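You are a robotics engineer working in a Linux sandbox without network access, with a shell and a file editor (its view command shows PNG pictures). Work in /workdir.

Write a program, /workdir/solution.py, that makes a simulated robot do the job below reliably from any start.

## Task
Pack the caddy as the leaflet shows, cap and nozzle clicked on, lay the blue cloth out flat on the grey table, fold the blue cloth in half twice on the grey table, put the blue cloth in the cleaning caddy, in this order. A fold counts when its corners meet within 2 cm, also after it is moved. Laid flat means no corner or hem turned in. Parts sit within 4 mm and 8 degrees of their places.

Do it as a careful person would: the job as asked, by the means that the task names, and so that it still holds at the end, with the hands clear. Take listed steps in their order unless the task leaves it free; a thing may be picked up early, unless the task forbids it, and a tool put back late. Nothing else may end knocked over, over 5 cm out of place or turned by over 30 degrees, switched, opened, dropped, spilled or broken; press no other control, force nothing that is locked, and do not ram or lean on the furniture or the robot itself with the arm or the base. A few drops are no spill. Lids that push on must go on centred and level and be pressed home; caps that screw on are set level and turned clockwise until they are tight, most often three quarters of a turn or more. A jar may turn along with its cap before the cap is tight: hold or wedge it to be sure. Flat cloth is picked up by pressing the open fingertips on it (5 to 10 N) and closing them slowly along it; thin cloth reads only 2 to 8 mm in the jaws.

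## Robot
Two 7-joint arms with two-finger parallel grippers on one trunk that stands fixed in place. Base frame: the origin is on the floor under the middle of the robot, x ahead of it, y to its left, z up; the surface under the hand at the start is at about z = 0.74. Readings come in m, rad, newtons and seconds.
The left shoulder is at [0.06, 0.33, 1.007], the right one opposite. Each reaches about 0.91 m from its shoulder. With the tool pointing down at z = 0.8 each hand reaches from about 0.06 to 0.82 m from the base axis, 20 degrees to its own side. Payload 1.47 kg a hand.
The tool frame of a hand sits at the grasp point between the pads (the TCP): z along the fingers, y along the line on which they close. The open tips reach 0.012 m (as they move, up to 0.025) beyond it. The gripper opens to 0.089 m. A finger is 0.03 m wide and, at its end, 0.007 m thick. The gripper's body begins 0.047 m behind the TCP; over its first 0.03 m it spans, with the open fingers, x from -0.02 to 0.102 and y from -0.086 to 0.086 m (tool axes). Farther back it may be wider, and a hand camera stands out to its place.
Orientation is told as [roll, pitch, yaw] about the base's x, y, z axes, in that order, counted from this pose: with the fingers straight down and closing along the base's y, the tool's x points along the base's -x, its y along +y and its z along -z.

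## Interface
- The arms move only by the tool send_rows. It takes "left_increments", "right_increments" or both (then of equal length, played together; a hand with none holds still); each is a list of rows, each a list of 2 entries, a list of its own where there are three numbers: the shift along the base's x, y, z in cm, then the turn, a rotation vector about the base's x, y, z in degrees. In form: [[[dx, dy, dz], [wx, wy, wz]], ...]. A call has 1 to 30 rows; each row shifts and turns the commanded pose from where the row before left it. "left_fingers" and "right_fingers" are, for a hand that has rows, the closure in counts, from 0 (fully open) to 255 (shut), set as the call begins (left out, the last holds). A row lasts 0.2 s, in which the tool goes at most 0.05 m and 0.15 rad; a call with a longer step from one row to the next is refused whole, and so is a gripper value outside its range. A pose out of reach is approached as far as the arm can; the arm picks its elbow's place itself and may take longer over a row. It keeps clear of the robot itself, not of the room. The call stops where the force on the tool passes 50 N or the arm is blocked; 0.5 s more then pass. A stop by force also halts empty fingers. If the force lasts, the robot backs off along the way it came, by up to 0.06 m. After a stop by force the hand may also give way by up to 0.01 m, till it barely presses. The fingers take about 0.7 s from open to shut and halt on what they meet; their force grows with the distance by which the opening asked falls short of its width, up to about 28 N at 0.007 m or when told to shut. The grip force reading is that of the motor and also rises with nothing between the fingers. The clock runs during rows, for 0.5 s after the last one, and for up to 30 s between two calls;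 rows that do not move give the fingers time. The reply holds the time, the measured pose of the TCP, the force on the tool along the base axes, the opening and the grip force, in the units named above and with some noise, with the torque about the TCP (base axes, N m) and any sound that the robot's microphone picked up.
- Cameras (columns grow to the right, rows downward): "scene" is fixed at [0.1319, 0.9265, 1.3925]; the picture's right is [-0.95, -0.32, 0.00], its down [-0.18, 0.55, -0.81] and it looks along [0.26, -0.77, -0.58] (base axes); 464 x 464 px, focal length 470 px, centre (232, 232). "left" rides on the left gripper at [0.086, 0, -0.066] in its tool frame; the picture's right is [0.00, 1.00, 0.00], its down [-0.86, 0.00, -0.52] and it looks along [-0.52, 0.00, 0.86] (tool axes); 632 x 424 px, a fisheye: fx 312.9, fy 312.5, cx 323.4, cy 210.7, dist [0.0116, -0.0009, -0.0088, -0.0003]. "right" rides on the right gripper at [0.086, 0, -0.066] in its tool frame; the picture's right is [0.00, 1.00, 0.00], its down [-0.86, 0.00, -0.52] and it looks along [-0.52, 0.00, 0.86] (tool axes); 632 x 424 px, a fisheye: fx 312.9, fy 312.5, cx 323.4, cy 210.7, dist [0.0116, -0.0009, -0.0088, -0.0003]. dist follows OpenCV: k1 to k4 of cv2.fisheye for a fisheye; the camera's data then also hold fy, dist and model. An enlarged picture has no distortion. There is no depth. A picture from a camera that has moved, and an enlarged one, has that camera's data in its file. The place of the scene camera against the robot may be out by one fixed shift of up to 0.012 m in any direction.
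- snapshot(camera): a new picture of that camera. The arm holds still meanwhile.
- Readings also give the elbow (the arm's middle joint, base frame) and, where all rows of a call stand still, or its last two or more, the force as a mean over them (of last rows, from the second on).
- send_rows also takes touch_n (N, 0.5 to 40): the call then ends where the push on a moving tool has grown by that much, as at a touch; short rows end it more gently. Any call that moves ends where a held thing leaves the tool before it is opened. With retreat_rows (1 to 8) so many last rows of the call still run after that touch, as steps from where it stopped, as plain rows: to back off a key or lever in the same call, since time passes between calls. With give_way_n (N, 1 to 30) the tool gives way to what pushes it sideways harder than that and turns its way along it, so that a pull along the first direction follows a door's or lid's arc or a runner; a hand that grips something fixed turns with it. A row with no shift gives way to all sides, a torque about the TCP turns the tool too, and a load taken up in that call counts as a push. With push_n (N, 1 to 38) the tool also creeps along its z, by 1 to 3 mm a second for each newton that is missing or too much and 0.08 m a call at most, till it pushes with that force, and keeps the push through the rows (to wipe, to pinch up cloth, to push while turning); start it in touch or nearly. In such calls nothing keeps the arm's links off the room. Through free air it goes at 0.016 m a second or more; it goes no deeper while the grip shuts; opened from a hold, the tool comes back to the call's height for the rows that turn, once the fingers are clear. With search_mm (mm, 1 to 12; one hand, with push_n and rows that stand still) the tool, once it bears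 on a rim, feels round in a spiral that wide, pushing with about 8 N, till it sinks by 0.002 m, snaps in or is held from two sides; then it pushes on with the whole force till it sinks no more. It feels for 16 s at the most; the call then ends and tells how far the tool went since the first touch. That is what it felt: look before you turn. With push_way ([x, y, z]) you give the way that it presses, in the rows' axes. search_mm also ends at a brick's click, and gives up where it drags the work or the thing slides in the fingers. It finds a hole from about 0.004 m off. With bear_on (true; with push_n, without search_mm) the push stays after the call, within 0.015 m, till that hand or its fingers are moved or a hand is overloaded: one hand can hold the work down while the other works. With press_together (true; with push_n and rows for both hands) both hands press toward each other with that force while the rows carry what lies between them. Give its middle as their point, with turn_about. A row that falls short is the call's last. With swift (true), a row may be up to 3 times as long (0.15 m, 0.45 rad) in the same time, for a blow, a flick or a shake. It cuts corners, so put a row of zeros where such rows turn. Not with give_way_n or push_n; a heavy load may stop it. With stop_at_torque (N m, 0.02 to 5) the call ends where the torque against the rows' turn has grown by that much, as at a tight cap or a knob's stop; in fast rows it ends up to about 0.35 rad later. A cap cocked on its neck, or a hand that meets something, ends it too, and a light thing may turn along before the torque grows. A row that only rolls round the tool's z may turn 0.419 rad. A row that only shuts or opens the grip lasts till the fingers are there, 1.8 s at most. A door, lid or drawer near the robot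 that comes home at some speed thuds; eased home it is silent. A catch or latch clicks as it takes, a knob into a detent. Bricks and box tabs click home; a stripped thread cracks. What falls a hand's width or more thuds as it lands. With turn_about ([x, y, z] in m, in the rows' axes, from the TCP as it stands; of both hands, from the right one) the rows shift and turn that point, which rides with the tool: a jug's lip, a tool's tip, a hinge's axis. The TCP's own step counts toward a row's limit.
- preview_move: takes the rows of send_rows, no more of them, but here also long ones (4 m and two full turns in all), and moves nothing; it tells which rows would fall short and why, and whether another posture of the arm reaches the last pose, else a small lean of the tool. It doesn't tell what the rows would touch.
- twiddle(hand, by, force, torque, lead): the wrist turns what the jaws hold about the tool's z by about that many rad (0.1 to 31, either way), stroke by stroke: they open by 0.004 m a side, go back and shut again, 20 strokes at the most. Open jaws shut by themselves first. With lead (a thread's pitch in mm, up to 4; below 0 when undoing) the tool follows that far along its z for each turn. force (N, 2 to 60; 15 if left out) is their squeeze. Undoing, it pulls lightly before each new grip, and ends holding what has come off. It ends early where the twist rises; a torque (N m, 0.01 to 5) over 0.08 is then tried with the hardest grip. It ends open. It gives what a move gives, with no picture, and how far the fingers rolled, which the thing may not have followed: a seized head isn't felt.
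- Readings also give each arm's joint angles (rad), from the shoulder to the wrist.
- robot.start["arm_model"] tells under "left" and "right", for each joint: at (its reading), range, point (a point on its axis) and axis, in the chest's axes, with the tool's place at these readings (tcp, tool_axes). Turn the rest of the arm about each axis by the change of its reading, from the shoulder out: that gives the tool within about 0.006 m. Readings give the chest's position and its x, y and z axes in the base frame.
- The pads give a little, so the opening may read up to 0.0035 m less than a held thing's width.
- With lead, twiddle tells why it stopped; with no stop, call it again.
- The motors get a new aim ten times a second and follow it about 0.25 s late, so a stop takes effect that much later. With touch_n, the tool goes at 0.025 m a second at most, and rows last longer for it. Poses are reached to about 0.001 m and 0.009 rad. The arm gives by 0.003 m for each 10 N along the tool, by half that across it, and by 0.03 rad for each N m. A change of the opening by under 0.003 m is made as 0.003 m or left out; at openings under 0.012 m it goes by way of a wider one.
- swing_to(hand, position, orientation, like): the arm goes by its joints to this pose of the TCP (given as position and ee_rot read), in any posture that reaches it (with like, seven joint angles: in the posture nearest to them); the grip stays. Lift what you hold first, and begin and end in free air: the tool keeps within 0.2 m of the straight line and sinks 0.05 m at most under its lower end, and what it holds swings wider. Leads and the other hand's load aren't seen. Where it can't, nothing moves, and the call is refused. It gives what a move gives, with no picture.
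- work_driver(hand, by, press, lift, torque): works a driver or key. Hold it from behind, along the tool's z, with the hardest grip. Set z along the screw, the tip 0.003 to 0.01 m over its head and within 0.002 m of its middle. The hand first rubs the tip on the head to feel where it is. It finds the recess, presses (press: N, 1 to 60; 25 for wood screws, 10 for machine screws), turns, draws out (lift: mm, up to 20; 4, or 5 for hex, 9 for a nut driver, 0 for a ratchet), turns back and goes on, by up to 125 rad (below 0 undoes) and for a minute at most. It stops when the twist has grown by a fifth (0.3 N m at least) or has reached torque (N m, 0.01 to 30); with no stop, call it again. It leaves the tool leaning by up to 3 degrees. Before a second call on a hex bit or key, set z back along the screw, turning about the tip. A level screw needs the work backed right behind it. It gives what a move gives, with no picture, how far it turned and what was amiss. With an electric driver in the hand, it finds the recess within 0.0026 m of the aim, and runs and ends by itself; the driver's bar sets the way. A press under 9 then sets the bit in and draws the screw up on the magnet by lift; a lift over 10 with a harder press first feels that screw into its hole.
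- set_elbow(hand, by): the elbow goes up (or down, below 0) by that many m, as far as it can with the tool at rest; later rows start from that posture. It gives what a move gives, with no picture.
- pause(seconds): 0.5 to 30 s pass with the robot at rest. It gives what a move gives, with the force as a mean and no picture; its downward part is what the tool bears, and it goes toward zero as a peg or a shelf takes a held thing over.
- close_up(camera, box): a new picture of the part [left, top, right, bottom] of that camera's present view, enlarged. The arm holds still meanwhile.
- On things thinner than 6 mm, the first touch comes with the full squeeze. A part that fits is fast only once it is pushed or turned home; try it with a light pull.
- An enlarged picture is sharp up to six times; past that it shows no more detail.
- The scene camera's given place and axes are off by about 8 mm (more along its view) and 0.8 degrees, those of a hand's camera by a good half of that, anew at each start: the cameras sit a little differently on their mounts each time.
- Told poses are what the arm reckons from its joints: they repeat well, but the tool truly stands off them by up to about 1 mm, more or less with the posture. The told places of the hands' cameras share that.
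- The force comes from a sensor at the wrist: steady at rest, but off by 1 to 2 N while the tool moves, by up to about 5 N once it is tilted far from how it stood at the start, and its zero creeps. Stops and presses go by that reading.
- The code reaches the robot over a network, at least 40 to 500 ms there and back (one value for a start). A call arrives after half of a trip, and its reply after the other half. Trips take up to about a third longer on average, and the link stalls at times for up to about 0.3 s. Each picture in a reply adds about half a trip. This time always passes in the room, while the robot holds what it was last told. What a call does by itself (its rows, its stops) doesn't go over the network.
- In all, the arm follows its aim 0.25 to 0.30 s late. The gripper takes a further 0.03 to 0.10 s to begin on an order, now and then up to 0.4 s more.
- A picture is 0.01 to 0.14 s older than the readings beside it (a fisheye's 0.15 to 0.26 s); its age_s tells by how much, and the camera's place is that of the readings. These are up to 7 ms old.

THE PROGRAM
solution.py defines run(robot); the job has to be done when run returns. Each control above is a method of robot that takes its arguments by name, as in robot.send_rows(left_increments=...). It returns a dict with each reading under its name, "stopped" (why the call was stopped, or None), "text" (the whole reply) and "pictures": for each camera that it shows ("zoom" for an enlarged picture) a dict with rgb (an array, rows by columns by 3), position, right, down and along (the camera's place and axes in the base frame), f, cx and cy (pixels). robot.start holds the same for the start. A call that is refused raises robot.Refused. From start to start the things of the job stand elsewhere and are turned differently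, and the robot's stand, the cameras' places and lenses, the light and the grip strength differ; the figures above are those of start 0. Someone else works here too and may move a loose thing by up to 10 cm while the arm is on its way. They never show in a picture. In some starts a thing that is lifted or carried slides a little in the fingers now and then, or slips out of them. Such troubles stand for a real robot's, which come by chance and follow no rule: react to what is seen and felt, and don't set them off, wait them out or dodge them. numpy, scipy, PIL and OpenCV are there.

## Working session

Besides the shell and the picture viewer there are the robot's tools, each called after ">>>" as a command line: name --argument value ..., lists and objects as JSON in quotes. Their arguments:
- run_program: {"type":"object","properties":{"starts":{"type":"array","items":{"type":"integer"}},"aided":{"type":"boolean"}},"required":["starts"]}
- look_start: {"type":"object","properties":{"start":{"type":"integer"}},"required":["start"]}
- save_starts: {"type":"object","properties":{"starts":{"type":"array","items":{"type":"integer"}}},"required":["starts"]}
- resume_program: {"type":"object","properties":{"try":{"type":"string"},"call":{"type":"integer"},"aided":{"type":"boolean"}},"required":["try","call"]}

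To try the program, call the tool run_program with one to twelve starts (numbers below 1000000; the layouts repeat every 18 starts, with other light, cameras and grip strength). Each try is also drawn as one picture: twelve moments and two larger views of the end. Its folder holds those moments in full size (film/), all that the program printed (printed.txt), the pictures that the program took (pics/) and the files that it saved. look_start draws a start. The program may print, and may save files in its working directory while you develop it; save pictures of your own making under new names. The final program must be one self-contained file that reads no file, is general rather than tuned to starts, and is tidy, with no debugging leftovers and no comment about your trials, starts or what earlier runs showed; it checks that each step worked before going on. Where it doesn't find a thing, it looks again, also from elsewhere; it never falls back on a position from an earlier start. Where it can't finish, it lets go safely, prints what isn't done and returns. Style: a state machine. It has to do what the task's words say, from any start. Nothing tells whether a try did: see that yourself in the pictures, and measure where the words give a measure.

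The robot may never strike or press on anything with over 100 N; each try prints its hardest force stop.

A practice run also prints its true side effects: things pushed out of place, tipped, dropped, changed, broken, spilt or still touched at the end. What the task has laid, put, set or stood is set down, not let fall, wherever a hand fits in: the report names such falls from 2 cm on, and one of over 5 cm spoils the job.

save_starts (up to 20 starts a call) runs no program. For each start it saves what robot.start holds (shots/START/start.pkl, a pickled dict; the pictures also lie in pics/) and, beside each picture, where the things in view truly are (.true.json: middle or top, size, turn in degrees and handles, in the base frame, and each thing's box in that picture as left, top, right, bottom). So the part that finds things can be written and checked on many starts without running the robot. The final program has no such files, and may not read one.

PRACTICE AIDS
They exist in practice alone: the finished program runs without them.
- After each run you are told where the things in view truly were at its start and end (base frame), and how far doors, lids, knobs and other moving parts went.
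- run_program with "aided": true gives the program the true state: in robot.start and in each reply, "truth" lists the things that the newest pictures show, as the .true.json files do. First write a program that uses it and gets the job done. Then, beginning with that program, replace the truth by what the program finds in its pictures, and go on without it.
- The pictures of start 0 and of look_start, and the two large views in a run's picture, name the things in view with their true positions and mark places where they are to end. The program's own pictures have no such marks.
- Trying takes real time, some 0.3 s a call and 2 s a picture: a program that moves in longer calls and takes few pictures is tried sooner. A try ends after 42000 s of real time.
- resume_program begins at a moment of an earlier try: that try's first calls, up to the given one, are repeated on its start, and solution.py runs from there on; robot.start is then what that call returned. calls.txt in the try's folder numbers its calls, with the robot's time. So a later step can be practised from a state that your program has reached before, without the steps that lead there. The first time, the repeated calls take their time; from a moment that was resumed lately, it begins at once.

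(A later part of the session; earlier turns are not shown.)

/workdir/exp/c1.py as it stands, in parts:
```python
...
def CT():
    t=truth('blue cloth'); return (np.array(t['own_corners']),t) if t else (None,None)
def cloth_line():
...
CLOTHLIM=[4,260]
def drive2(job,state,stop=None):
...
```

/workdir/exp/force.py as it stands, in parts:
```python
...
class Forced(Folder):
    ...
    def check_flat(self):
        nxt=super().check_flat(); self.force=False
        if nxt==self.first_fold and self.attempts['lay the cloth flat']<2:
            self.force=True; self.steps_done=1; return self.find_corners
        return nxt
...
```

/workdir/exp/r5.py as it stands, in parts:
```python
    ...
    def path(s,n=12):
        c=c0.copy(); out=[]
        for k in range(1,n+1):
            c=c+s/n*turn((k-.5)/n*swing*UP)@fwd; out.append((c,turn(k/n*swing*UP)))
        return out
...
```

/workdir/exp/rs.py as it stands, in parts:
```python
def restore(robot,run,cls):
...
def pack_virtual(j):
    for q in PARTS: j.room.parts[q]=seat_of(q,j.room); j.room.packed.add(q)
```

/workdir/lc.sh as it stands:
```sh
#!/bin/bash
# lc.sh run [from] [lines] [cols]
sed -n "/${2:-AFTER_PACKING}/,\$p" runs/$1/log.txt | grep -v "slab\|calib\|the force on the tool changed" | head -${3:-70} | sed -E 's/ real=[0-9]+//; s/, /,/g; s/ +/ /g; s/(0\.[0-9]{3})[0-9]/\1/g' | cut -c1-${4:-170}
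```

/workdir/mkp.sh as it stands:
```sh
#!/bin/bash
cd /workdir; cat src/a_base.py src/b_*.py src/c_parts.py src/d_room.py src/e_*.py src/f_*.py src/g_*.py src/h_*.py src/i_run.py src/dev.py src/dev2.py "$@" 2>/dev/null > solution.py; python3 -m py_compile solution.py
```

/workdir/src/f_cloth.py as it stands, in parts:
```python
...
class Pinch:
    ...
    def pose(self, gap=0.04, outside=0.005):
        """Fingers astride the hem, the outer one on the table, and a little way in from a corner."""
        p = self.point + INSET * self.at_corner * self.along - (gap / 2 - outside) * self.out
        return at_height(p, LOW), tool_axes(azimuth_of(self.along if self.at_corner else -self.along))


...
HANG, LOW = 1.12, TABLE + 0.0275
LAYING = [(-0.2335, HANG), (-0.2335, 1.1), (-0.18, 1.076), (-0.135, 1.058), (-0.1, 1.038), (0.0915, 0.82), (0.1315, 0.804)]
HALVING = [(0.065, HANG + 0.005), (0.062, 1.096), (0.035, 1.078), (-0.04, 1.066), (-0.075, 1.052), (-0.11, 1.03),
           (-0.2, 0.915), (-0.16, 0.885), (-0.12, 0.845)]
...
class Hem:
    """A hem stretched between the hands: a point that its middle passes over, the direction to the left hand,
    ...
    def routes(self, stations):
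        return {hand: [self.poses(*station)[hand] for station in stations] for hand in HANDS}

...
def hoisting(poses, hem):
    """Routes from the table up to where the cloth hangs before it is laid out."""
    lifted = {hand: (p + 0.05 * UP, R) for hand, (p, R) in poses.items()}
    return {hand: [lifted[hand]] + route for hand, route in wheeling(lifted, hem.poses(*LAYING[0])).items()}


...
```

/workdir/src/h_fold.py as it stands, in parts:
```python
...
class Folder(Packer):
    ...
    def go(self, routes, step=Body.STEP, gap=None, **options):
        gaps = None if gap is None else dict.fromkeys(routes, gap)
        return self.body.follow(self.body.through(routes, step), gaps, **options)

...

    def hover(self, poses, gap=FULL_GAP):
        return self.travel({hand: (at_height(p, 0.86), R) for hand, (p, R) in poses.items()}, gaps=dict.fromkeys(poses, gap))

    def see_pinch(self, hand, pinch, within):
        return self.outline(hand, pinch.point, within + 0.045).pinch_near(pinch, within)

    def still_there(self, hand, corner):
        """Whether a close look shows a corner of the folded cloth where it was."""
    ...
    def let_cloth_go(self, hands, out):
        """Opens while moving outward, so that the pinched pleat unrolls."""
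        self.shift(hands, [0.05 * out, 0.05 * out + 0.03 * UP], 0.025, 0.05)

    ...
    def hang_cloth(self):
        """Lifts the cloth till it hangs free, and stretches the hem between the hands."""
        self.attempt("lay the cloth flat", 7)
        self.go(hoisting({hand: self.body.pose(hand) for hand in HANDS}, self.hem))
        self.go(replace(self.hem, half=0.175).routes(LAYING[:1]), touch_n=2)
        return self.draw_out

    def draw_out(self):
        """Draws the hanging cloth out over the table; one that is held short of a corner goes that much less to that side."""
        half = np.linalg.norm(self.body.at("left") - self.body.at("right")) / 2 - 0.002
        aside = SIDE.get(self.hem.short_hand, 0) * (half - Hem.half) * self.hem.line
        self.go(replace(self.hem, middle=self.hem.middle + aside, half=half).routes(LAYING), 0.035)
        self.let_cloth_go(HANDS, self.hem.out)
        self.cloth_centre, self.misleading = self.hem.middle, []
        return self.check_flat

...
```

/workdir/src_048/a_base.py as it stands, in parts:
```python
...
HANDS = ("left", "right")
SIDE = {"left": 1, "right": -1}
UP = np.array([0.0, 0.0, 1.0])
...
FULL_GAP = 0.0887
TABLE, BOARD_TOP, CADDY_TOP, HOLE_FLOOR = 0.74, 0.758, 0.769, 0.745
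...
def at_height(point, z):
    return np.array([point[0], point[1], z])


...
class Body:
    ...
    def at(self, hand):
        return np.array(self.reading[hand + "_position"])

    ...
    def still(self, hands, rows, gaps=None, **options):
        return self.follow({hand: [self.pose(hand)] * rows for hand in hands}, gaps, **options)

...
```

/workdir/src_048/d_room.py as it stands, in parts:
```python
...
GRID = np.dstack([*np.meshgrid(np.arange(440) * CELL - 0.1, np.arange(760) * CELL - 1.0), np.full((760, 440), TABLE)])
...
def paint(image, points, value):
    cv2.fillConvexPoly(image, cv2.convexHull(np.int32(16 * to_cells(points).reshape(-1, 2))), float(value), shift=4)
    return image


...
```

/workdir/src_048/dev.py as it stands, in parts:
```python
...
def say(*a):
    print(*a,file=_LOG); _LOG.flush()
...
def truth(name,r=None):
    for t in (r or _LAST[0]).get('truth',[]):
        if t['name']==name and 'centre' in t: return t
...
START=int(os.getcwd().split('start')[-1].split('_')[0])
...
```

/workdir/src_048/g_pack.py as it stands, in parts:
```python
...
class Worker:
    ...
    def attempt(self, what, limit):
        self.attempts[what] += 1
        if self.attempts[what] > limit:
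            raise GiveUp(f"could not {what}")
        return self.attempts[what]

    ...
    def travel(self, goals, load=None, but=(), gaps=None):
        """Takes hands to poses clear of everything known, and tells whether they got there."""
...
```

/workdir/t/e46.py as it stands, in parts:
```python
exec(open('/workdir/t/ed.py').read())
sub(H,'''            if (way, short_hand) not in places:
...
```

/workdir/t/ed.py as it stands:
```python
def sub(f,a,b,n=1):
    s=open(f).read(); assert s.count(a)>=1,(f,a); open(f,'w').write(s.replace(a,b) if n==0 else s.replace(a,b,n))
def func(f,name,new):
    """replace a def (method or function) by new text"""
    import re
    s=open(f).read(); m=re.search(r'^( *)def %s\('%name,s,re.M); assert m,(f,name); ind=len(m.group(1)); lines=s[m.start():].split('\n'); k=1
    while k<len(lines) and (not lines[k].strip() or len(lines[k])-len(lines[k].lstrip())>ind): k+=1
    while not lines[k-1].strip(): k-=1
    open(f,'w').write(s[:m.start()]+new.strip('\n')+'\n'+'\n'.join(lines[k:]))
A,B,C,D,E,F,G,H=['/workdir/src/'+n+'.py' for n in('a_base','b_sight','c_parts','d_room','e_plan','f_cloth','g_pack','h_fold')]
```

```bash
cd /workdir; sed -n 1,200p src/g_pack.py
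```

```text
# ---------------------------------------------------------------- moving about

class GiveUp(Exception):
    """The job can't be finished; the message says why."""


def overhead(x, y, z=1.16, lean=31):
    """The pose that has the hand's camera over that point; at the usual lean it looks straight down."""
    R = tool_axes(0.0, np.radians(lean))
    return np.array([x, y, z]) - R @ [0.086, 0, -0.066], R


def is_low(R):
    """Whether a hand turned like that sees what is before it at a grazing angle."""
    return R[2, 2] > -0.62 or R[2, 0] < -0.3


PARKED = {hand: (np.array([0.25, 0.64 * side, 1.02]), tool_axes(0.6 * side)) for hand, side in SIDE.items()}
LOOKOUTS = [(0.42, 0.33), (0.58, 0.2), (0.34, 0.0), (0.42, -0.4), (0.58, -0.15), (0.34, 0.47), (0.52, 0.5), (0.5, -0.58)]


class Worker:
    """What every stage of the job needs: safe travel, looking round, and a count of attempts."""

    def __init__(self, robot):
        self.body = Body(robot)
        self.cameras = Cameras(self.body)
        self.room = Room([arm.shoulder for arm in self.body.arms.values()])
        self.attempts = Counter()

    def attempt(self, what, limit):
        self.attempts[what] += 1
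        if self.attempts[what] > limit:
            raise GiveUp(f"could not {what}")
        return self.attempts[what]

    def route(self, hand, p, R, obstacles, load=None, headroom=0.02):
        """Poses from here to there, raised wherever the hand or its load would pass too close over something."""
        way = [self.body.pose(hand)] + self.body.way_round(hand, p, R, 12)
        places, turns = (np.array(column) for column in zip(*way))
        points = np.concatenate(hand_shape(0.03, max(self.body.gap(hand), 0.03) if load is not None else FULL_GAP))
        points = points if load is None else np.r_[points, load]
        lifts = np.maximum(headroom - obstacles.clearance(places, turns, points, 0.02), 0)
        lifts = np.max([np.roll(np.pad(lifts, 1), by) for by in (-1, 0, 1)], axis=0)[1:-1]
        return list(zip(places + lifts[:, None] * UP, turns)) + [(p, R)]

    def change_posture(self, hand, p, R):
        """Lifts the hand well clear and swings the arm into its usual posture on the way to a pose."""
        def aloft(p, R):
            places = np.linspace(at_height(p, 1.02), [0.42, 0.25 * SIDE[hand], 1.02], 6)
            arm = self.body.arms[hand]
            return places[np.minimum(arm.slack(arm.postures(places, np.array([R] * 6))), 0.25).argmax()], R

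        here, turned = self.body.pose(hand)
        if here[2] < 1.0:
            self.body.follow(self.body.through({hand: [(at_height(here, max(here[2], 0.93)), None), aloft(here, turned)]}))
        self.body.swing(hand, *aloft(p, R))

    def path_to(self, hand, p, R, obstacles, load):
        path = self.body.rows_along(hand, self.route(hand, p, R, obstacles, load)) + [(p, R)] * 2
        if self.body.keeps_posture(hand, path):
            return path
        self.change_posture(hand, p, R)
        return self.body.rows_along(hand, self.route(hand, p, R, obstacles, load)) + [(p, R)] * 2

    def travel(self, goals, load=None, but=(), gaps=None):
        """Takes hands to poses clear of everything known, and tells whether they got there."""
        away = {hand: goal for hand, goal in goals.items() if not self.body.is_at(hand, *goal)}
        paths = {hand: [goals[hand]] * 2 for hand, gap in (gaps or {}).items() if abs(self.body.gap(hand) - gap) > 0.003}
        if away:
            obstacles = Obstacles(self.room.heights(but))
            paths |= {hand: self.path_to(hand, *goal, obstacles, load) for hand, goal in away.items()}
        if paths and self.body.follow(paths, {hand: gap for hand, gap in (gaps or {}).items() if hand in paths})["stopped"]:
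            return False
        for hand, goal in goals.items():
            if not self.body.is_at(hand, *goal, 0.005) and self.body.is_at(hand, *goal, 0.03):
                self.body.move(hand, *goal)
        return all(self.body.is_at(hand, *goal, 0.005) for hand, goal in goals.items())

    def park(self, hand):
        if not self.body.is_at(hand, *PARKED[hand], 0.03):
            self.travel({hand: PARKED[hand]}, gaps={hand: FULL_GAP})

    def look_down_on(self, x, y):
        hand = "left" if y >= 0 else "right"
        if SIDE[hand] * self.body.at(other(hand))[1] > -0.3 or abs(y) < 0.1:
            self.park(other(hand))
        self.travel({hand: overhead(x, y)}, gaps={hand: FULL_GAP})
        return self.cameras.look(hand)

    def see_slab(self, slab, view):
        """Finds the caddy or the board anew in a wide view; what is packed in the caddy moves with it."""
        rough = spot_slab(slab, view, self.room)
        laid = fit_slab(rough, view, self.room.hides(view))
        if rough.score > 0.45 and laid.score > 0.55:
            self.room.lay(laid)
        return rough.score > 0.45 and laid.score > 0.55

    def confirm_slab(self, slab, view, hidden):
        """Tells whether a view shows the caddy or the board about where it was, and notes its exact place."""
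        laid = fit_slab(self.room.slabs[slab], view, self.room.hides(view) | hidden)
        if laid.score > 0.55:
            self.room.lay(laid)
        return laid.score > 0.55

    def push_board(self, side, costs, distance):
        """Pushes against one of the board's long sides with the shut fingers of the left hand, at the best of those
        places along it."""
        board, arm, ways = self.room.slabs[BOARD], self.body.arms["left"], list(product(costs, (1, -1)))
        p = np.array([at_height(board.place([side * 0.064, along, 0]), TABLE + 0.032) for along, _ in ways])
        R = np.array([tool_axes(board.yaw + flip * np.pi / 2) for _, flip in ways])
        clear = Obstacles(self.room.heights()).clearance(p, R, np.concatenate(hand_shape(0, 0)), 0.0025) > 0
        best = np.argmax(np.minimum(arm.slack(arm.postures(p, R)), 0.3) + clear - [costs[along] for along, _ in ways])
        p, R, push = p[best], R[best], -side * heading(board.yaw)
        self.park("right")
        if not self.travel({"left": (p + 0.035 * UP, R)}, gaps={"left": 0}):
            return
        if not self.body.move("left", p, R, step=0.005, touch_n=4)["stopped"]:
            self.body.move("left", p + distance * push, R, step=0.005, touch_n=15)
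        self.body.follow(self.body.through({"left": [(p, R), (p + 0.06 * UP, R)]}))

    def see_parts(self, view):
        """Notes where the loose parts are, and gives all their sightings. A standing brush hardly shows from above,
        so the board's hole counts as a sighting of it, to be checked from close by like any other."""
        found = [matches[0] for matches in sightings(set(PARTS) - self.room.packed, view, self.room)]
        if BOARD in self.room.slabs and BRUSH not in self.room.packed:
            found.append(Placed(BRUSH, at_height(self.room.slabs[BOARD].centre, HOLE_FLOOR + BRUSH.length / 2), UP, 0.48))
        for placed in sorted(found, key=lambda placed: merit(placed) - self.room.doubt(placed)):
            if merit(placed) - self.room.doubt(placed) > 0.3:
                self.room.parts[placed.part] = placed
        return found


# ---------------------------------------------------------------- packing the caddy

class Packer(Worker):
    """The states that take the five parts to their places, in the leaflet's order."""

    def __init__(self, robot):
        super().__init__(robot)
        self.part = self.trip = self.held = None
        self.failed, self.false_leads, self.clicked = [], [], False

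    def look_round(self):
        """Learns how the cameras sit and finds the caddy, the board, the parts and the cloth."""
        self.travel({hand: overhead(0.57, 0.22 * side) for hand, side in SIDE.items()}, gaps=dict.fromkeys(HANDS, FULL_GAP))
        far = {hand: self.cameras.calibrate(hand)[0] for hand in HANDS}
        self.travel({"left": overhead(*LOOKOUTS[0]), "right": overhead(*LOOKOUTS[3])})
        near = {hand: self.cameras.look(hand) for hand in HANDS}
        for slab, hand in ((CADDY, "right"), (BOARD, "left")):
            any(self.see_slab(slab, view) for view in (near[hand], far[hand], far[other(hand)]))
        for view in (*near.values(), *far.values()):
            self.room.see_cloth(view)
        self.see_parts(far["left"])
        self.see_parts(near["left"])
        return self.next_part if CADDY in self.room.slabs else self.find_caddy

    def find_caddy(self):
        x, y = LOOKOUTS[(2 + self.attempt("find the caddy", 6)) % len(LOOKOUTS)]
        return self.next_part if self.see_slab(CADDY, self.look_down_on(x, y)) else self.find_caddy

    def next_part(self):
        part = next((part for part in PARTS if part not in self.room.packed), None)
        if part is not self.part:
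            self.part, self.failed, self.false_leads = part, [], []
        if part is None:
            return self.after_packing
        return self.reach_for_part if part is SPRAY and part in self.room.parts else self.find_part

    def find_part(self):
        """Looks from above, first near where the part was last seen and then from elsewhere."""
        last = self.room.parts.get(self.part)
        near = np.array(LOOKOUTS[0]) if last is None else last.centre[:2]
        self.attempt(f"find the {self.part.name}", 8)

        def promise(placed):
            return merit(placed) - 0.2 * sum(np.linalg.norm((placed.centre - lead)[:2]) < 0.02 for lead in self.false_leads)

        for x, y in sorted(LOOKOUTS, key=lambda lookout: np.linalg.norm(lookout - near)):
            view = self.look_down_on(x, y)
            self.see_slab(BOARD if y > 0 else CADDY, view)
            self.room.see_cloth(view)
            leads = [placed for placed in self.see_parts(view) if placed.part is self.part and promise(placed) > 0.33]
            if leads:
                self.room.parts[self.part] = max(
                    leads, key=lambda placed: promise(placed) - min(np.linalg.norm(placed.centre[:2] - near), 0.3))
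                return self.reach_for_part
        self.false_leads = []
        return self.find_part

    def see_seated(self, view):
        """The part at its place in the caddy, if that is what the picture shows."""
        self.confirm_slab(CADDY, view, seat_of(self.part, self.room).cover(view))
        seen = fit_outline(seat_of(self.part, self.room), view, np.eye(3) / 0.003, np.eye(3)[:2] / 0.02,
                           floor=CADDY_TOP + 0.003)
        return seen if seen.score > 0.4 and self.is_seated(seen) else None

    def see_part(self, hand, expected):
```

```bash
cd /workdir; ./lc.sh 049_start24 AFTER_PACKING 90 230 | grep -v "holds\|STOP"
```

```text
#189 t=439 AFTER_PACKING gaps 88.8 88.8 apart 1297 open 0.25 top 70 C [[434,34,1],[351,-59,1],[374,-185,1],[496,-16,1]]
#189 t=439 FIND_CORNERS gaps 88.8 88.8 apart 1297 open 0.25 top 70 C [[434,34,1],[351,-59,1],[374,-185,1],[496,-16,1]]
 choose take_hem [('r','C2[-1 0] s0.66',''),('l','-- s0.50','P')] out 0 [460 0] #194 top 0.40/1 -- C2; 0.40/1 -- C2; 0.39/1 -- C2;
#194 t=445 TAKE_HEM gaps 88.8 88.8 apart 300 open 0.25 top 70 C [[434,34,1],[351,-59,1],[374,-185,1],[496,-16,1]]
 pinch right C2[1 1] s0.15 #196
 pinch left -- s-0.31 #202
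#205 t=466 HANG_CLOTH gaps 2.3 2.3 apart 154 open 0.26 top 65 C [[448,29,1],[348,-52,1],[339,-161,27],[542,-26,3]]
#207 t=473 DRAW_OUT gaps 2.3 2.3 apart 237 open 0.12 top 372 C [[229,188,55],[214,-83,42],[227,-136,355],[276,141,326]]
#209 t=479 CHECK_FLAT gaps 49.9 49.9 apart 233 open 0.78 top 49 C [[405,154,1],[294,-122,1],[638,-173,1],[611,110,1]]
 quad len [317 282 361 306] dents [18 6 6 10] tips [15 21 8 14] ['--','--','C1[-5 -5]','C2[ 8 -6]'] #212
#212 t=484 FIND_CORNERS gaps 88.8 88.8 apart 438 open 0.78 top 49 C [[405,154,1],[294,-122,1],[638,-173,1],[611,110,1]]
 choose take_hem [('l','C1[0 1] s0.50',''),('r','C2[-3 1] s0.49','')] out -180 [470 0] #217 top 0.79/-1 C1 C2; 0.73/1 C2 C1; 0.46/1 -- C1;
#217 t=489 TAKE_HEM gaps 88.8 88.8 apart 300 open 0.78 top 49 C [[405,154,1],[294,-122,1],[638,-173,1],[611,110,1]]
 pinch left C1[0 1] s0.29 #219
 pinch right C2[1 1] s0.30 #220
#223 t=504 HANG_CLOTH gaps 2.8 2.3 apart 309 open 0.78 top 45 C [[408,155,1],[299,-109,1],[639,-157,1],[605,100,1]]
#225 t=510 DRAW_OUT gaps 2.3 2.3 apart 315 open 0.06 top 369 C [[724,183,32],[710,176,354],[709,-174,353],[692,-152,44]]
#227 t=516 CHECK_FLAT gaps 50.4 50.4 apart 313 open 0.99 top 7 C [[649,182,1],[294,175,1],[294,-170,1],[613,-136,1]]
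 quad len [354 353 353 351] dents [ 2 2 6 35] tips [ 3 4 8 37] ['C0[-2 1]','C1[-1 2]','C2[-2 -7]','--'] #230
#230 t=520 FIND_CORNERS gaps 88.8 88.8 apart 437 open 0.99 top 7 C [[649,182,1],[294,175,1],[294,-170,1],[613,-136,1]]
 choose take_hem [('l','C1[-1 0] s0.54',''),('r','C2[-1 0] s0.36','')] out -180 [470 0] #235 top 1.23/-1 C1 C2; 0.97/1 C1 C0; 0.53/1 -- C0;
#235 t=526 TAKE_HEM gaps 88.8 88.8 apart 300 open 0.99 top 7 C [[649,182,1],[294,175,1],[294,-170,1],[613,-136,1]]
 pinch left C1[0 1] s-0.57 #237
 pinch right C2[ 1 -1] s-0.16 #238
#241 t=539 HANG_CLOTH gaps 2.3 2.3 apart 306 open 0.93 top 18 C [[629,183,1],[311,173,2],[312,-170,2],[592,-139,1]]
#243 t=544 DRAW_OUT gaps 2.3 2.3 apart 316 open 0.06 top 370 C [[706,181,33],[710,176,355],[710,-177,355],[700,-157,45]]
#245 t=550 CHECK_FLAT gaps 50.4 49.7 apart 313 open 1.00 top 7 C [[650,179,1],[296,175,1],[293,-173,1],[614,-140,1]]
 quad len [355 355 355 352] dents [ 1 1 4 35] tips [ 3 3 6 36] ['C0[-1 0]','C1[-1 1]','C2[-1 -5]','--'] #248
#248 t=554 FIND_CORNERS gaps 88.3 88.8 apart 438 open 1.00 top 7 C [[650,179,1],[296,175,1],[293,-173,1],[614,-140,1]]
 choose take_hem [('l','C1[0 0] s0.41',''),('r','C2[-1 0] s0.48','')] out -180 [470 0] #253 top 1.26/-1 C1 C2; 0.81/1 C1 C0; 0.54/1 C0 --;
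#253 t=560 TAKE_HEM gaps 88.3 88.8 apart 299 open 1.00 top 7 C [[650,179,1],[296,175,1],[293,-173,1],[614,-140,1]]
 pinch left C1[0 2] s-0.74 #255
 pinch right C2[ 0 -1] s-0.01 #256
#259 t=573 HANG_CLOTH gaps 2.3 2.3 apart 311 open 0.94 top 18 C [[633,180,1],[313,173,2],[310,-173,2],[593,-141,1]]
#261 t=578 DRAW_OUT gaps 2.3 2.3 apart 319 open 0.06 top 371 C [[713,181,32],[709,176,355],[710,-179,356],[702,-156,45]]
#263 t=585 CHECK_FLAT gaps 49.9 50.4 apart 315 open 1.00 top 8 C [[651,180,1],[298,176,1],[294,-174,1],[615,-139,1]]
 quad len [354 355 355 352] dents [ 1 2 34 1] tips [ 2 4 4 36] ['C0[-2 -1]','C1[-3 1]','C2[-1 -3]','--'] #266
#266 t=589 FIND_CORNERS gaps 88.8 88.8 apart 438 open 1.00 top 8 C [[651,180,1],[298,176,1],[294,-174,1],[615,-139,1]]
 choose take_hem [('l','C1[-1 0] s0.39',''),('r','C2[-1 0] s0.41','')] out -180 [470 0] #271 top 1.22/-1 C1 C2; 0.78/1 C1 C0; 0.55/1 -- C0;
#271 t=595 TAKE_HEM gaps 88.8 88.8 apart 299 open 1.00 top 8 C [[651,180,1],[298,176,1],[294,-174,1],[615,-139,1]]
 pinch left C1[0 2] s-0.93 #273
 pinch right C2[ 0 -1] s-0.17 #274
#277 t=608 HANG_CLOTH gaps 2.3 2.3 apart 315 open 0.94 top 18 C [[630,182,1],[313,174,2],[310,-173,2],[593,-139,1]]
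#279 t=614 DRAW_OUT gaps 2.3 2.3 apart 324 open 0.07 top 370 C [[723,182,33],[710,177,355],[709,-180,356],[706,-155,45]]
#281 t=620 CHECK_FLAT gaps 50.4 49.7 apart 321 open 1.00 top 8 C [[638,155,1],[283,172,1],[259,-177,1],[580,-164,1]]
 quad len [353 352 353 355] dents [ 2 2 33 2] tips [ 3 2 2 36] ['C0[-1 1]','C1[1 1]','C2[ 0 -2]','--'] #284
#284 t=624 FIND_CORNERS gaps 88.3 88.8 apart 437 open 1.00 top 8 C [[638,155,1],[283,172,1],[259,-177,1],[580,-164,1]]
 choose take_hem [('l','C1[0 0] s0.61',''),('r','C2[-2 0] s0.60','')] out -180 [470 0] #289 top 1.51/-1 C1 C2; 1.06/1 C1 C0; 0.53/1 -- C0;
#289 t=630 TAKE_HEM gaps 88.3 88.8 apart 299 open 1.00 top 8 C [[638,155,1],[283,172,1],[259,-177,1],[580,-164,1]]
 pinch left C1[0 2] s-0.33 #291
 pinch right C2[-1 -1] s0.09 #292
#295 t=643 HANG_CLOTH gaps 2.3 2.3 apart 314 open 0.95 top 19 C [[620,159,1],[299,170,2],[275,-177,2],[564,-160,1]]
#297 t=648 DRAW_OUT gaps 2.3 2.3 apart 324 open 0.06 top 371 C [[722,181,32],[710,179,355],[710,-179,355],[705,-154,45]]
#299 t=654 CHECK_FLAT gaps 49.9 49.9 apart 321 open 1.00 top 7 C [[651,182,1],[294,178,1],[294,-178,1],[617,-139,1]]
 quad len [354 355 355 352] dents [ 1 0 34 1] tips [ 2 2 1 36] ['C0[-2 -1]','C1[1 0]','C2[1 1]','--'] #302
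#302 t=658 FIND_CORNERS gaps 88.8 88.8 apart 437 open 1.00 top 7 C [[651,182,1],[294,178,1],[294,-178,1],[617,-139,1]]
 choose take_hem [('l','C1[0 0] s0.57',''),('r','C2[-1 2] s0.58','')] out -180 [470 0] #307 top 1.52/-1 C1 C2; 1.02/1 C1 C0; 0.54/1 -- C0;
#307 t=663 TAKE_HEM gaps 88.8 88.8 apart 299 open 1.00 top 7 C [[651,182,1],[294,178,1],[294,-178,1],[617,-139,1]]
GIVEUP dev limit
```

```bash
cd /workdir; python t/sq.py 048 2>/dev/null | cut -c1-200; python t/sq.py 049 | cut -c1-200; sed -n 225,232p runs/049_start24/calls.txt | cut -c1-150
```

```text
72(L0) | t226 fc P+ flat.97 F1 h c1(7,19) F2 c2(14/14) edge take(14/15) stow end(14/15) t382
73(L1) | t321 fc P+ draw_clear fc P+ draw_clear fc W+ flat.97 F1 h c1(6,5) F2 c2(7/13) edge leave_edge c2(7/13) edge leave_edge c2(6/13) edge take(7/12) stow end(7/11) t581
74(L2) noz.press1 | t383 fc P+ flat.97 F1 h c1(7,7) F2 c2(10/18) edge take(10/18) stow end(10/17) t596
75(L3) | t326 fc P+ flat.86 fc P+ flat.84 fc W+ flat.86 fc W- flat.99 F1 h c1(7,16) F2 c2(?) edge take(?) stow end(?) t650
77(L5) noz.find_2 | t236 fc W+ flat.98 F1 h c1(10,7) F2 c2(10/14) edge take(10/13) stow end(13/14) t386
78(L6) noz.press1 | t395 fc P+ flat.96 fc W- flat.99 F1 h c1(5,29) F2 c2(42/46) edge take(41/45) stow end(?) GIVEUP the cloth doesn't lie within the caddy' t594
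80(L8) | t291 fc widen_gap fc W+ flat.98 F1 h c1(5,5) F2 c2(6/13) edge take(4/14) stow end(13/15) t466
82(L10) noz.find_2 noz.make_1 | t332 fc W+ flat.98 F1 h c1(5,6) F2 c2(7/11) edge take(6/13) stow end(9/14) t516
84(L12) noz.find_2 noz.make_1 | t320 fc P+ flat.97 F1 h c1(6,6) F2 c2(6/12) edge take(6/13) stow end(8/15) t498
86(L14) | t303 fc W+ flat.97 F1 h c1(9,7) F2 c2(8/17) edge take(6/15) stow end(11/17) t480
88(L16) | t317 fc W+ draw_clear fc W+ flat.98 F1 h c1(3,5) F2 c2(7/14) edge take(5/14) stow end(9/14) t512
89(L17) | t253 fc W+ flat.97 F1 h c1(17,7) F2 c2(21/22) edge take(22/24) stow end(13/19) t406
21(L3) | t274 fc P+ flat.84 fc W- flat.00 F1 h c1(4,2) F2 c2(8/13) edge take(7/13) stow end(11/15) t485
22(L4) noz.find_2 noz.make_1 noz.press1 | t365 fc P+ flat.86 fc W- flat.98 F1 h c1(3,3) F2 c2(7/12) edge take(7/12) stow end(8/13) t580
24(L6) cap.press1 | t439 fc P+ flat.78 fc W- flat.99 fc W- flat.00 fc W- flat.00 fc W- flat.00 fc W- flat.00 fc W- GIVEUP dev limit t663
25(L7) | t300 fc W+ flat.98 fc W- fc W+ flat.97 F1 h c1(6,8) F2 c2(9/13) edge take(8/11) stow end(4/13) t509
29(L11) | t325 fc P+ flat.97 fc W- fc W- fc W- fc W- fc P+ flat.98 F1 h c1(3,8) F2 c2(24/28) edge take(16/29) stow end(18/26) t587
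31(L13) | t320 fc W+ flat.98 fc W- flat.00 F1 h c1(14,5) F2 c2(13/19) edge take(13/18) stow end(9/15) t524
33(L15) cap.press1 | t326 fc W+ flat.98 fc W- flat.00 F1 h c1(5,8) F2 c2(7/15) edge take(7/15) stow end(5/15) t572
39(L3) | t283 fc P+ flat.98 fc W+ flat.99 F1 h c1(13,5) F2 c2(13/22) edge take(14/24) stow end(13/16) t516
43(L7) | t235 fc W+ flat.97 fc W- fc W- flat.00 F1 h c1(7,9) F2 c2(8/13) edge take(8/14) stow end(5/11) t457
49(L13) | t324 fc W+ flat.99 fc W+ flat.00 F1 h c1(3,11) F2 c2(7/18) edge take(7/19) stow end(8/16) t544
56(L2) cap.press1 | t294 fc P+ flat.98 fc W- flat.00 F1 h c1(3,10) F2 c2(6/15) edge take(7/15) stow end(13/16) t508
65(L11) | t361 fc P+ flat.97 fc W- flat.00 F1 h c1(4,8) F2 c2(8/15) edge take(7/15) stow end(8/16) t605
225 509.6 s send_rows
226 514.1 s send_rows
227 515.5 s send_rows
228 520.0 s send_rows
229 520.1 s close_up
230 520.3 s snapshot
231 525.7 s send_rows
232 525.8 s snapshot
```

```bash
cd /workdir; cat > exp/r24.py <<'EOF'
VAR=open('/workdir/exp/var.txt').read().strip() if os.path.exists('/workdir/exp/var.txt') else 'A'
VAR='__VAR__'
def hang_line(j,tag):
    say('      HANG',tag,cloth_line())
class X(Folder):
    def whole_hems(self,outlines):
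        for m,way,p,h in super().whole_hems(outlines):
            yield m+(1.0 if VAR=='C' and way==1 else 0),way,p,h
    def hang_cloth(self):
        if VAR=='C': return super().hang_cloth()
        self.attempt("lay the cloth flat", 7)
        if VAR=='A':
            self.hem=replace(self.hem,middle=at_height([.46,0],TABLE),out=-self.hem.out)
            self.go(hoisting({hand: self.body.pose(hand) for hand in HANDS}, self.hem))
            self.go(replace(self.hem, half=0.175).routes(LAYING[:1]), touch_n=2)
            for _ in range(3): self.body.still(HANDS,5); hang_line(self,'A')
            return self.draw_out
        if VAR=='B':
            hem=self.hem=replace(self.hem,half=0.157)
            poses={hand: self.body.pose(hand) for hand in HANDS}
            self.go({h:[(p+.03*UP,R)]+hem.routes([(0.1,1.0),(0.1,HANG+.01)])[h] for h,(p,R) in poses.items()},0.035)
            self.body.still(HANDS,3); hang_line(self,'B0')
            for st in [(0.1,1.096),(0.07,1.078),(0.0,1.066),(-0.1,1.05),(-0.16,1.04)]:
                self.go(hem.routes([st]),0.03); hang_line(self,str(st))
            self.body.still(HANDS,10); hang_line(self,'wait')
            self.go(hem.routes([(-0.2,1.09),LAYING[0]]),0.03); self.body.still(HANDS,3); hang_line(self,'B1')
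            return self.draw_out
def experiment(robot):
    j=restore(robot,'049_start%d'%START,X); pack_virtual(j)
    j.room.cloth=paint(np.zeros(GRID.shape[:2],np.float32),np.array(truth('blue cloth')['own_corners']),1)>0
    CLOTHLIM[:]=[2,200]
    drive2(j,j.find_corners,'first_fold')
EOF
sed -i 1d exp/r24.py
mk(){ sed "s/__VAR__/$1/" exp/r24.py > exp/_v.py; ./mkp.sh exp/c1.py exp/rs.py exp/_v.py; }; mk B; grep -n "def paint" -A8 src/d_room.py
```

```text
18:def paint(image, points, value):
19-    cv2.fillConvexPoly(image, cv2.convexHull(np.int32(16 * to_cells(points).reshape(-1, 2))), float(value), shift=4)
20-    return image
21-
22-
23-def widened(image, margin):
24-    width = 2 * round(margin / CELL) + 1
25-    shape = cv2.MORPH_ELLIPSE if width < 20 else cv2.MORPH_RECT
26-    return cv2.dilate(image, cv2.getStructuringElement(shape, (width, width)) if width > 3 else np.ones((3, 3)))
```

>>> resume_program --try "049_start24" --call 230 --aided true

```text
start 24: the program ran to its end; ended at 575 s after 29 calls; force stops 0; side effects: none; picture: runs/050_start24/film.png
truly, at the start (base frame, m): cleaning caddy middle [0.459, -0.435, 0.755], turned -161.0 degrees; screen spray middle [0.577, 0.344, 0.811], turned 51.0 degrees; keyboard brush middle [0.483, 0.288, 0.802], turned -76.0 degrees; air blower middle [0.633, 0.223, 0.766], turned -168.0 degrees; spray cap middle [0.352, 0.328, 0.754], turned -169.0 degrees; blower nozzle middle [0.532, 0.311, 0.764], turned 124.0 degrees; blue cloth middle [0.413, -0.066, 0.761], its own corners [[0.434, 0.034, 0.741], [0.351, -0.059, 0.741], [0.374, -0.185, 0.741], [0.496, -0.016, 0.741]], 25% lying open; grey table top [0.595, -0.085, 0.74], turned 90.0 degrees; cleaning caddy top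 [0.447, -0.401, 0.745], turned -161.0 degrees; parts board middle [0.483, 0.288, 0.753], turned -76.0 degrees
truly, at the end (base frame, m): cleaning caddy middle [0.463, -0.432, 0.755], turned -161.0 degrees; screen spray middle [0.582, -0.516, 0.798], turned -38.0 degrees; keyboard brush middle [0.502, -0.543, 0.802], turned 51.0 degrees; air blower middle [0.422, -0.572, 0.792], turned 10.0 degrees; spray cap middle [0.582, -0.516, 0.843], turned 85.0 degrees; blower nozzle middle [0.422, -0.572, 0.853], turned -58.0 degrees; blue cloth middle [0.454, -0.006, 0.741], its own corners [[0.634, 0.169, 0.741], [0.282, 0.163, 0.746], [0.278, -0.181, 0.741], [0.629, -0.177, 0.75]], 99% lying open; grey table top [0.595, -0.085, 0.74], turned 90.0 degrees; cleaning caddy top [0.451, -0.398, 0.745], turned -161.0 degrees
truly, parts that move: cardboard file low wall top turns from 90 (shut) to 0 (open) degrees: -0 at the start, -0 to -0 on the way, -0 at the end; cardboard file low inner wall turns from 90 (shut) to 0 (open) degrees: -0 at the start, -0 to -0 on the way, -0 at the end
5 packed 2 done t=575 open 0.99 top 10 C [[634, 169, 1], [282, 163, 6], [278, -181
```

```bash
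cd /workdir; ls runs | tail -3; ./lc.sh 050_start24 FIND_CORNERS 90 230 | grep -v "holds\|STOP"
```

```text
049_start56
049_start65
050_start24
#2 t=529 FIND_CORNERS gaps 88.8 88.8 apart 436 open 0.85 top 38 C [[559,251,1],[309,141,1],[317,-154,1],[623,-94,4]]
 choose take_hem [('l','C0[-2 0] s0.82',''),('r','C3[0 2] s0.47','')] out 0 [460 0] #7 top 1.34/1 C0 C3; 0.55/1 C0 --; 0.55/1 C0 --;
#7 t=533 TAKE_HEM gaps 88.8 88.8 apart 299 open 0.85 top 38 C [[559,251,1],[309,141,1],[317,-154,1],[623,-94,4]]
 pinch left C0[-1 1] s0.76 #9
 pinch right C3[1 0] s0.31 #10
#13 t=548 HANG_CLOTH gaps 2.3 6.4 apart 314 open 0.84 top 35 C [[546,244,1],[308,141,1],[321,-157,1],[609,-84,25]]
 HANG B0 open 0.08 top 378 C [[559,171,359],[539,162,42],[568,-174,33],[558,-165,378]]
 HANG (0.1,1.096) open 0.08 top 351 C [[561,171,331],[552,161,12],[573,-176,7],[560,-166,351]]
 HANG (0.07,1.078) open 0.12 top 334 C [[530,170,313],[540,163,1],[544,-181,1],[531,-166,334]]
 HANG (0.0,1.066) open 0.17 top 322 C [[460,170,301],[497,166,1],[515,-177,1],[460,-165,322]]
 HANG (-0.1,1.05) open 0.22 top 306 C [[360,171,285],[413,168,1],[435,-174,5],[360,-164,306]]
 HANG (-0.16,1.04) open 0.29 top 294 C [[301,170,274],[386,166,1],[397,-177,6],[299,-165,295]]
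 HANG wait open 0.29 top 296 C [[301,170,274],[384,166,1],[395,-177,6],[300,-165,296]]
 HANG B1 open 0.08 top 376 C [[227,171,355],[225,163,36],[238,-175,32],[227,-165,376]]
#23 t=565 DRAW_OUT gaps 2.3 2.3 apart 314 open 0.08 top 376 C [[227,171,355],[225,163,36],[238,-175,32],[227,-165,376]]
#25 t=571 CHECK_FLAT gaps 50.4 50.4 apart 309 open 0.99 top 10 C [[634,169,1],[282,163,6],[278,-181,1],[629,-177,10]]
 quad len [350 350 353 353] dents [4 4 1 2] tips [5 6 6 4] ['C0[-3 3]','C1[-1 6]','C2[-5 1]','C3[-3 -4]'] #28
```

```bash
cd /workdir; cat > t/ear.py <<'EOF'
import glob,re,numpy as np
for f in sorted(glob.glob('runs/0[3-5]*/log.txt')):
    L=open(f).read().split('\n'); seq=[]
    for i,l in enumerate(L):
        if 'choose take_hem' in l:
            m=re.findall(r"\('([lr])', '(C\d|--)[^']*', '(P?)'\)",l); o=re.search(r'out (-?\d+)',l)
            last=''.join(a+b+c+' ' for a,b,c in sorted(m))+('o'+o.group(1) if o else '')
        if ' CHECK_FLAT' in l:
            q=next((x for x in L[i+1:i+4] if 'quad' in x),'')
            m=re.search(r'len \[([^\]]*)\] dents \[([^\]]*)\] tips \[([^\]]*)\] (.*) #',q)
            op=re.search(r'open (\S+)',l)
            if m:
                ln,d,t=[np.array(m.group(k).split(),int) for k in(1,2,3)]
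                names=re.findall(r"'(C\d|--)",m.group(4))
                seq.append((locals().get('last',''),op and op.group(1),ln.min(),d.max(),t.max(),names))
            else: seq.append((locals().get('last',''),op and op.group(1),0,0,0,[]))
    if any(s[2]>335 and s[3]>11 for s in seq):
        print(f[5:-8]); 
        for s in seq: print('    ',s)
EOF
python t/ear.py | head -90; grep -c " CHECK_FLAT" runs/04[0-9]*/log.txt | awk -F: '{s+=$2; n+=($2>0)} END {print s,n}'
```

```text
040_start3
     ('l-- r-- o-12', '0.55', np.int64(173), np.int64(64), np.int64(67), ['--', 'C2', '--', '--'])
     ('lC2 rC1 o-180', '0.98', np.int64(343), np.int64(20), np.int64(23), ['C3', 'C2', '--', 'C0'])
     ('lC3 rC0 o-12', '0.99', np.int64(350), np.int64(3), np.int64(5), ['C3', 'C2', 'C1', 'C0'])
047_start62
     ('lC3 rC2 o12', '0.97', np.int64(341), np.int64(12), np.int64(13), ['C3', 'C0', 'C1', 'C2'])
     ('lC0 rC1 o-180', '0.93', np.int64(323), np.int64(32), np.int64(36), ['--', 'C0', 'C1', 'C2'])
048_start78
     ('l--P rC2 o0', '0.96', np.int64(340), np.int64(22), np.int64(23), ['--', 'C0', 'C1', 'C2'])
     ('lC1 rC2 o-180', '0.99', np.int64(339), np.int64(8), np.int64(15), ['C0', 'C1', 'C2', 'C3'])
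049_start24
     ('l--P rC2 o0', '0.78', np.int64(282), np.int64(18), np.int64(21), ['--', '--', 'C1', 'C2'])
     ('lC1 rC2 o-180', '0.99', np.int64(351), np.int64(35), np.int64(37), ['C0', 'C1', 'C2', '--'])
     ('lC1 rC2 o-180', '1.00', np.int64(352), np.int64(35), np.int64(36), ['C0', 'C1', 'C2', '--'])
     ('lC1 rC2 o-180', '1.00', np.int64(352), np.int64(34), np.int64(36), ['C0', 'C1', 'C2', '--'])
     ('lC1 rC2 o-180', '1.00', np.int64(352), np.int64(33), np.int64(36), ['C0', 'C1', 'C2', '--'])
     ('lC1 rC2 o-180', '1.00', np.int64(352), np.int64(34), np.int64(36), ['C0', 'C1', 'C2', '--'])
049_start31
     ('lC3 rC2 o6', '0.98', np.int64(346), np.int64(14), np.int64(13), ['C3', 'C0', 'C1', 'C2'])
     ('lC0 rC1 o-174', '1.00', np.int64(351), np.int64(6), np.int64(7), ['C3', 'C0', 'C1', 'C2'])
88 49
```

```bash
cd /workdir; rm -rf src_049; cp -r src src_049; cat > /tmp/e.py <<'EOF'
exec(open('/workdir/t/ed.py').read())
func(H,'hover','''
    def hover(self, poses, gap=FULL_GAP):
        """Takes the hands over those poses; where the arms get in each other's way, the one that reaches farther goes first."""
        goals = {hand: (at_height(p, 0.86), R) for hand, (p, R) in poses.items()}
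        return (self.travel(goals, gaps=dict.fromkeys(goals, gap))
                or all(self.travel({hand: goals[hand]}) for hand in sorted(goals, key=lambda hand: -goals[hand][0][0])))
''')
func(H,'hang_cloth','''
    def hang_cloth(self):
        """Lifts the cloth till it hangs free, and stretches the hem between the hands."""
        tries = self.attempt("lay the cloth flat", 7)
        self.go(hoisting({hand: self.body.pose(hand) for hand in HANDS}, self.hem))
        self.go(replace(self.hem, half=0.175).routes(LAYING[:1]), touch_n=2)
        self.hem.half = np.linalg.norm(self.body.at("left") - self.body.at("right")) / 2 - 0.002
        self.hem.middle = self.hem.middle + SIDE.get(self.hem.short_hand, 0) * (self.hem.half - Hem.half) * self.hem.line
        return self.brush_out if tries > 2 and tries % 2 else self.draw_out

    def brush_out(self):
        """Drags the lower hem over the table on its other face, which opens a corner that stays turned under."""
        self.go(self.hem.routes(BRUSHING[:1] * 4), 0.035)
        self.go(self.hem.routes(BRUSHING[1:] + LAYING[:1] * 4), 0.03)
        return self.draw_out
''')
func(H,'draw_out','''
    def draw_out(self):
        """Draws the hanging cloth out over the table, and lets its hem go."""
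        self.go(self.hem.routes(LAYING), 0.035)
        self.let_cloth_go(HANDS, self.hem.out)
        self.cloth_centre, self.misleading = self.hem.middle, []
        return self.check_flat
''')
sub(H,'''"""Lifts the cloth till it hangs free, and stretches the hem between the hands."""''','''"""Lifts the cloth till it hangs free, and stretches the hem between the hands; one that is held short of a corner
        is to be laid that much less to that side."""''')
sub(F,'HALVING = [','BRUSHING = [(0.1, HANG + 0.005), (0.1, 1.096), (0.07, 1.078), (0.0, 1.066), (-0.1, 1.05), (-0.16, 1.04), (-0.2, 1.09)]\nHALVING = [')
EOF
python /tmp/e.py
cat > exp/ear.py <<'EOF'
class X(ClothOnly):
    def brush_out(self):
        self.go(self.hem.routes(BRUSHING[:1] * 4), 0.035); say('      B0',cloth_line())
        self.go(self.hem.routes(BRUSHING[1:4]), 0.03); say('      B1',cloth_line())
        self.go(self.hem.routes(BRUSHING[4:6]), 0.03); say('      B2',cloth_line())
        self.go(self.hem.routes(BRUSHING[6:] + LAYING[:1] * 4), 0.03)
        return self.draw_out
def experiment(robot):
    CLOTHLIM[:]=[6,300]
    j=X(robot); drive2(j,j.look_round,'first_fold')
EOF
./mkp.sh exp/c1.py exp/ear.py; cat t/dry.py | head -40
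```

```text
import ast,builtins,sys
src=open('/workdir/solution.py').read(); t=ast.parse(src)
defs=set(dir(builtins))
for n in ast.walk(t):
    if isinstance(n,(ast.FunctionDef,ast.ClassDef)): defs.add(n.name)
    elif isinstance(n,ast.Name) and isinstance(n.ctx,ast.Store): defs.add(n.id)
    elif isinstance(n,ast.arg): defs.add(n.arg)
    elif isinstance(n,ast.alias): defs.add((n.asname or n.name).split('.')[0])
    elif isinstance(n,ast.ExceptHandler) and n.name: defs.add(n.name)
print('undefined',{n.id for n in ast.walk(t) if isinstance(n,ast.Name) and n.id not in defs})
attrs={n.attr for n in ast.walk(t) if isinstance(n,ast.Attribute) and isinstance(n.ctx,ast.Store)}|defs
print('self attrs',{n.attr for n in ast.walk(t) if isinstance(n,ast.Attribute) and isinstance(n.value,ast.Name) and n.value.id=='self' and n.attr not in attrs})
used={n.attr for n in ast.walk(t) if isinstance(n,ast.Attribute)}|{n.id for n in ast.walk(t) if isinstance(n,ast.Name) and isinstance(n.ctx,ast.Load)}
print('unused',[n.name for n in ast.walk(t) if isinstance(n,(ast.FunctionDef,ast.ClassDef)) and n.name not in used and not n.name.startswith('__')],[x.id for n in t.body if isinstance(n,ast.Assign) for g in n.targets for x in ast.walk(g) if isinstance(x,ast.Name) and x.id not in used])
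```

```bash
cd /workdir; python t/dry.py
```

```text
undefined set()
self attrs set()
unused ['run', 'show', 'zoom', 'layout', 'run', 'drive', 'rep'] ['START']
```

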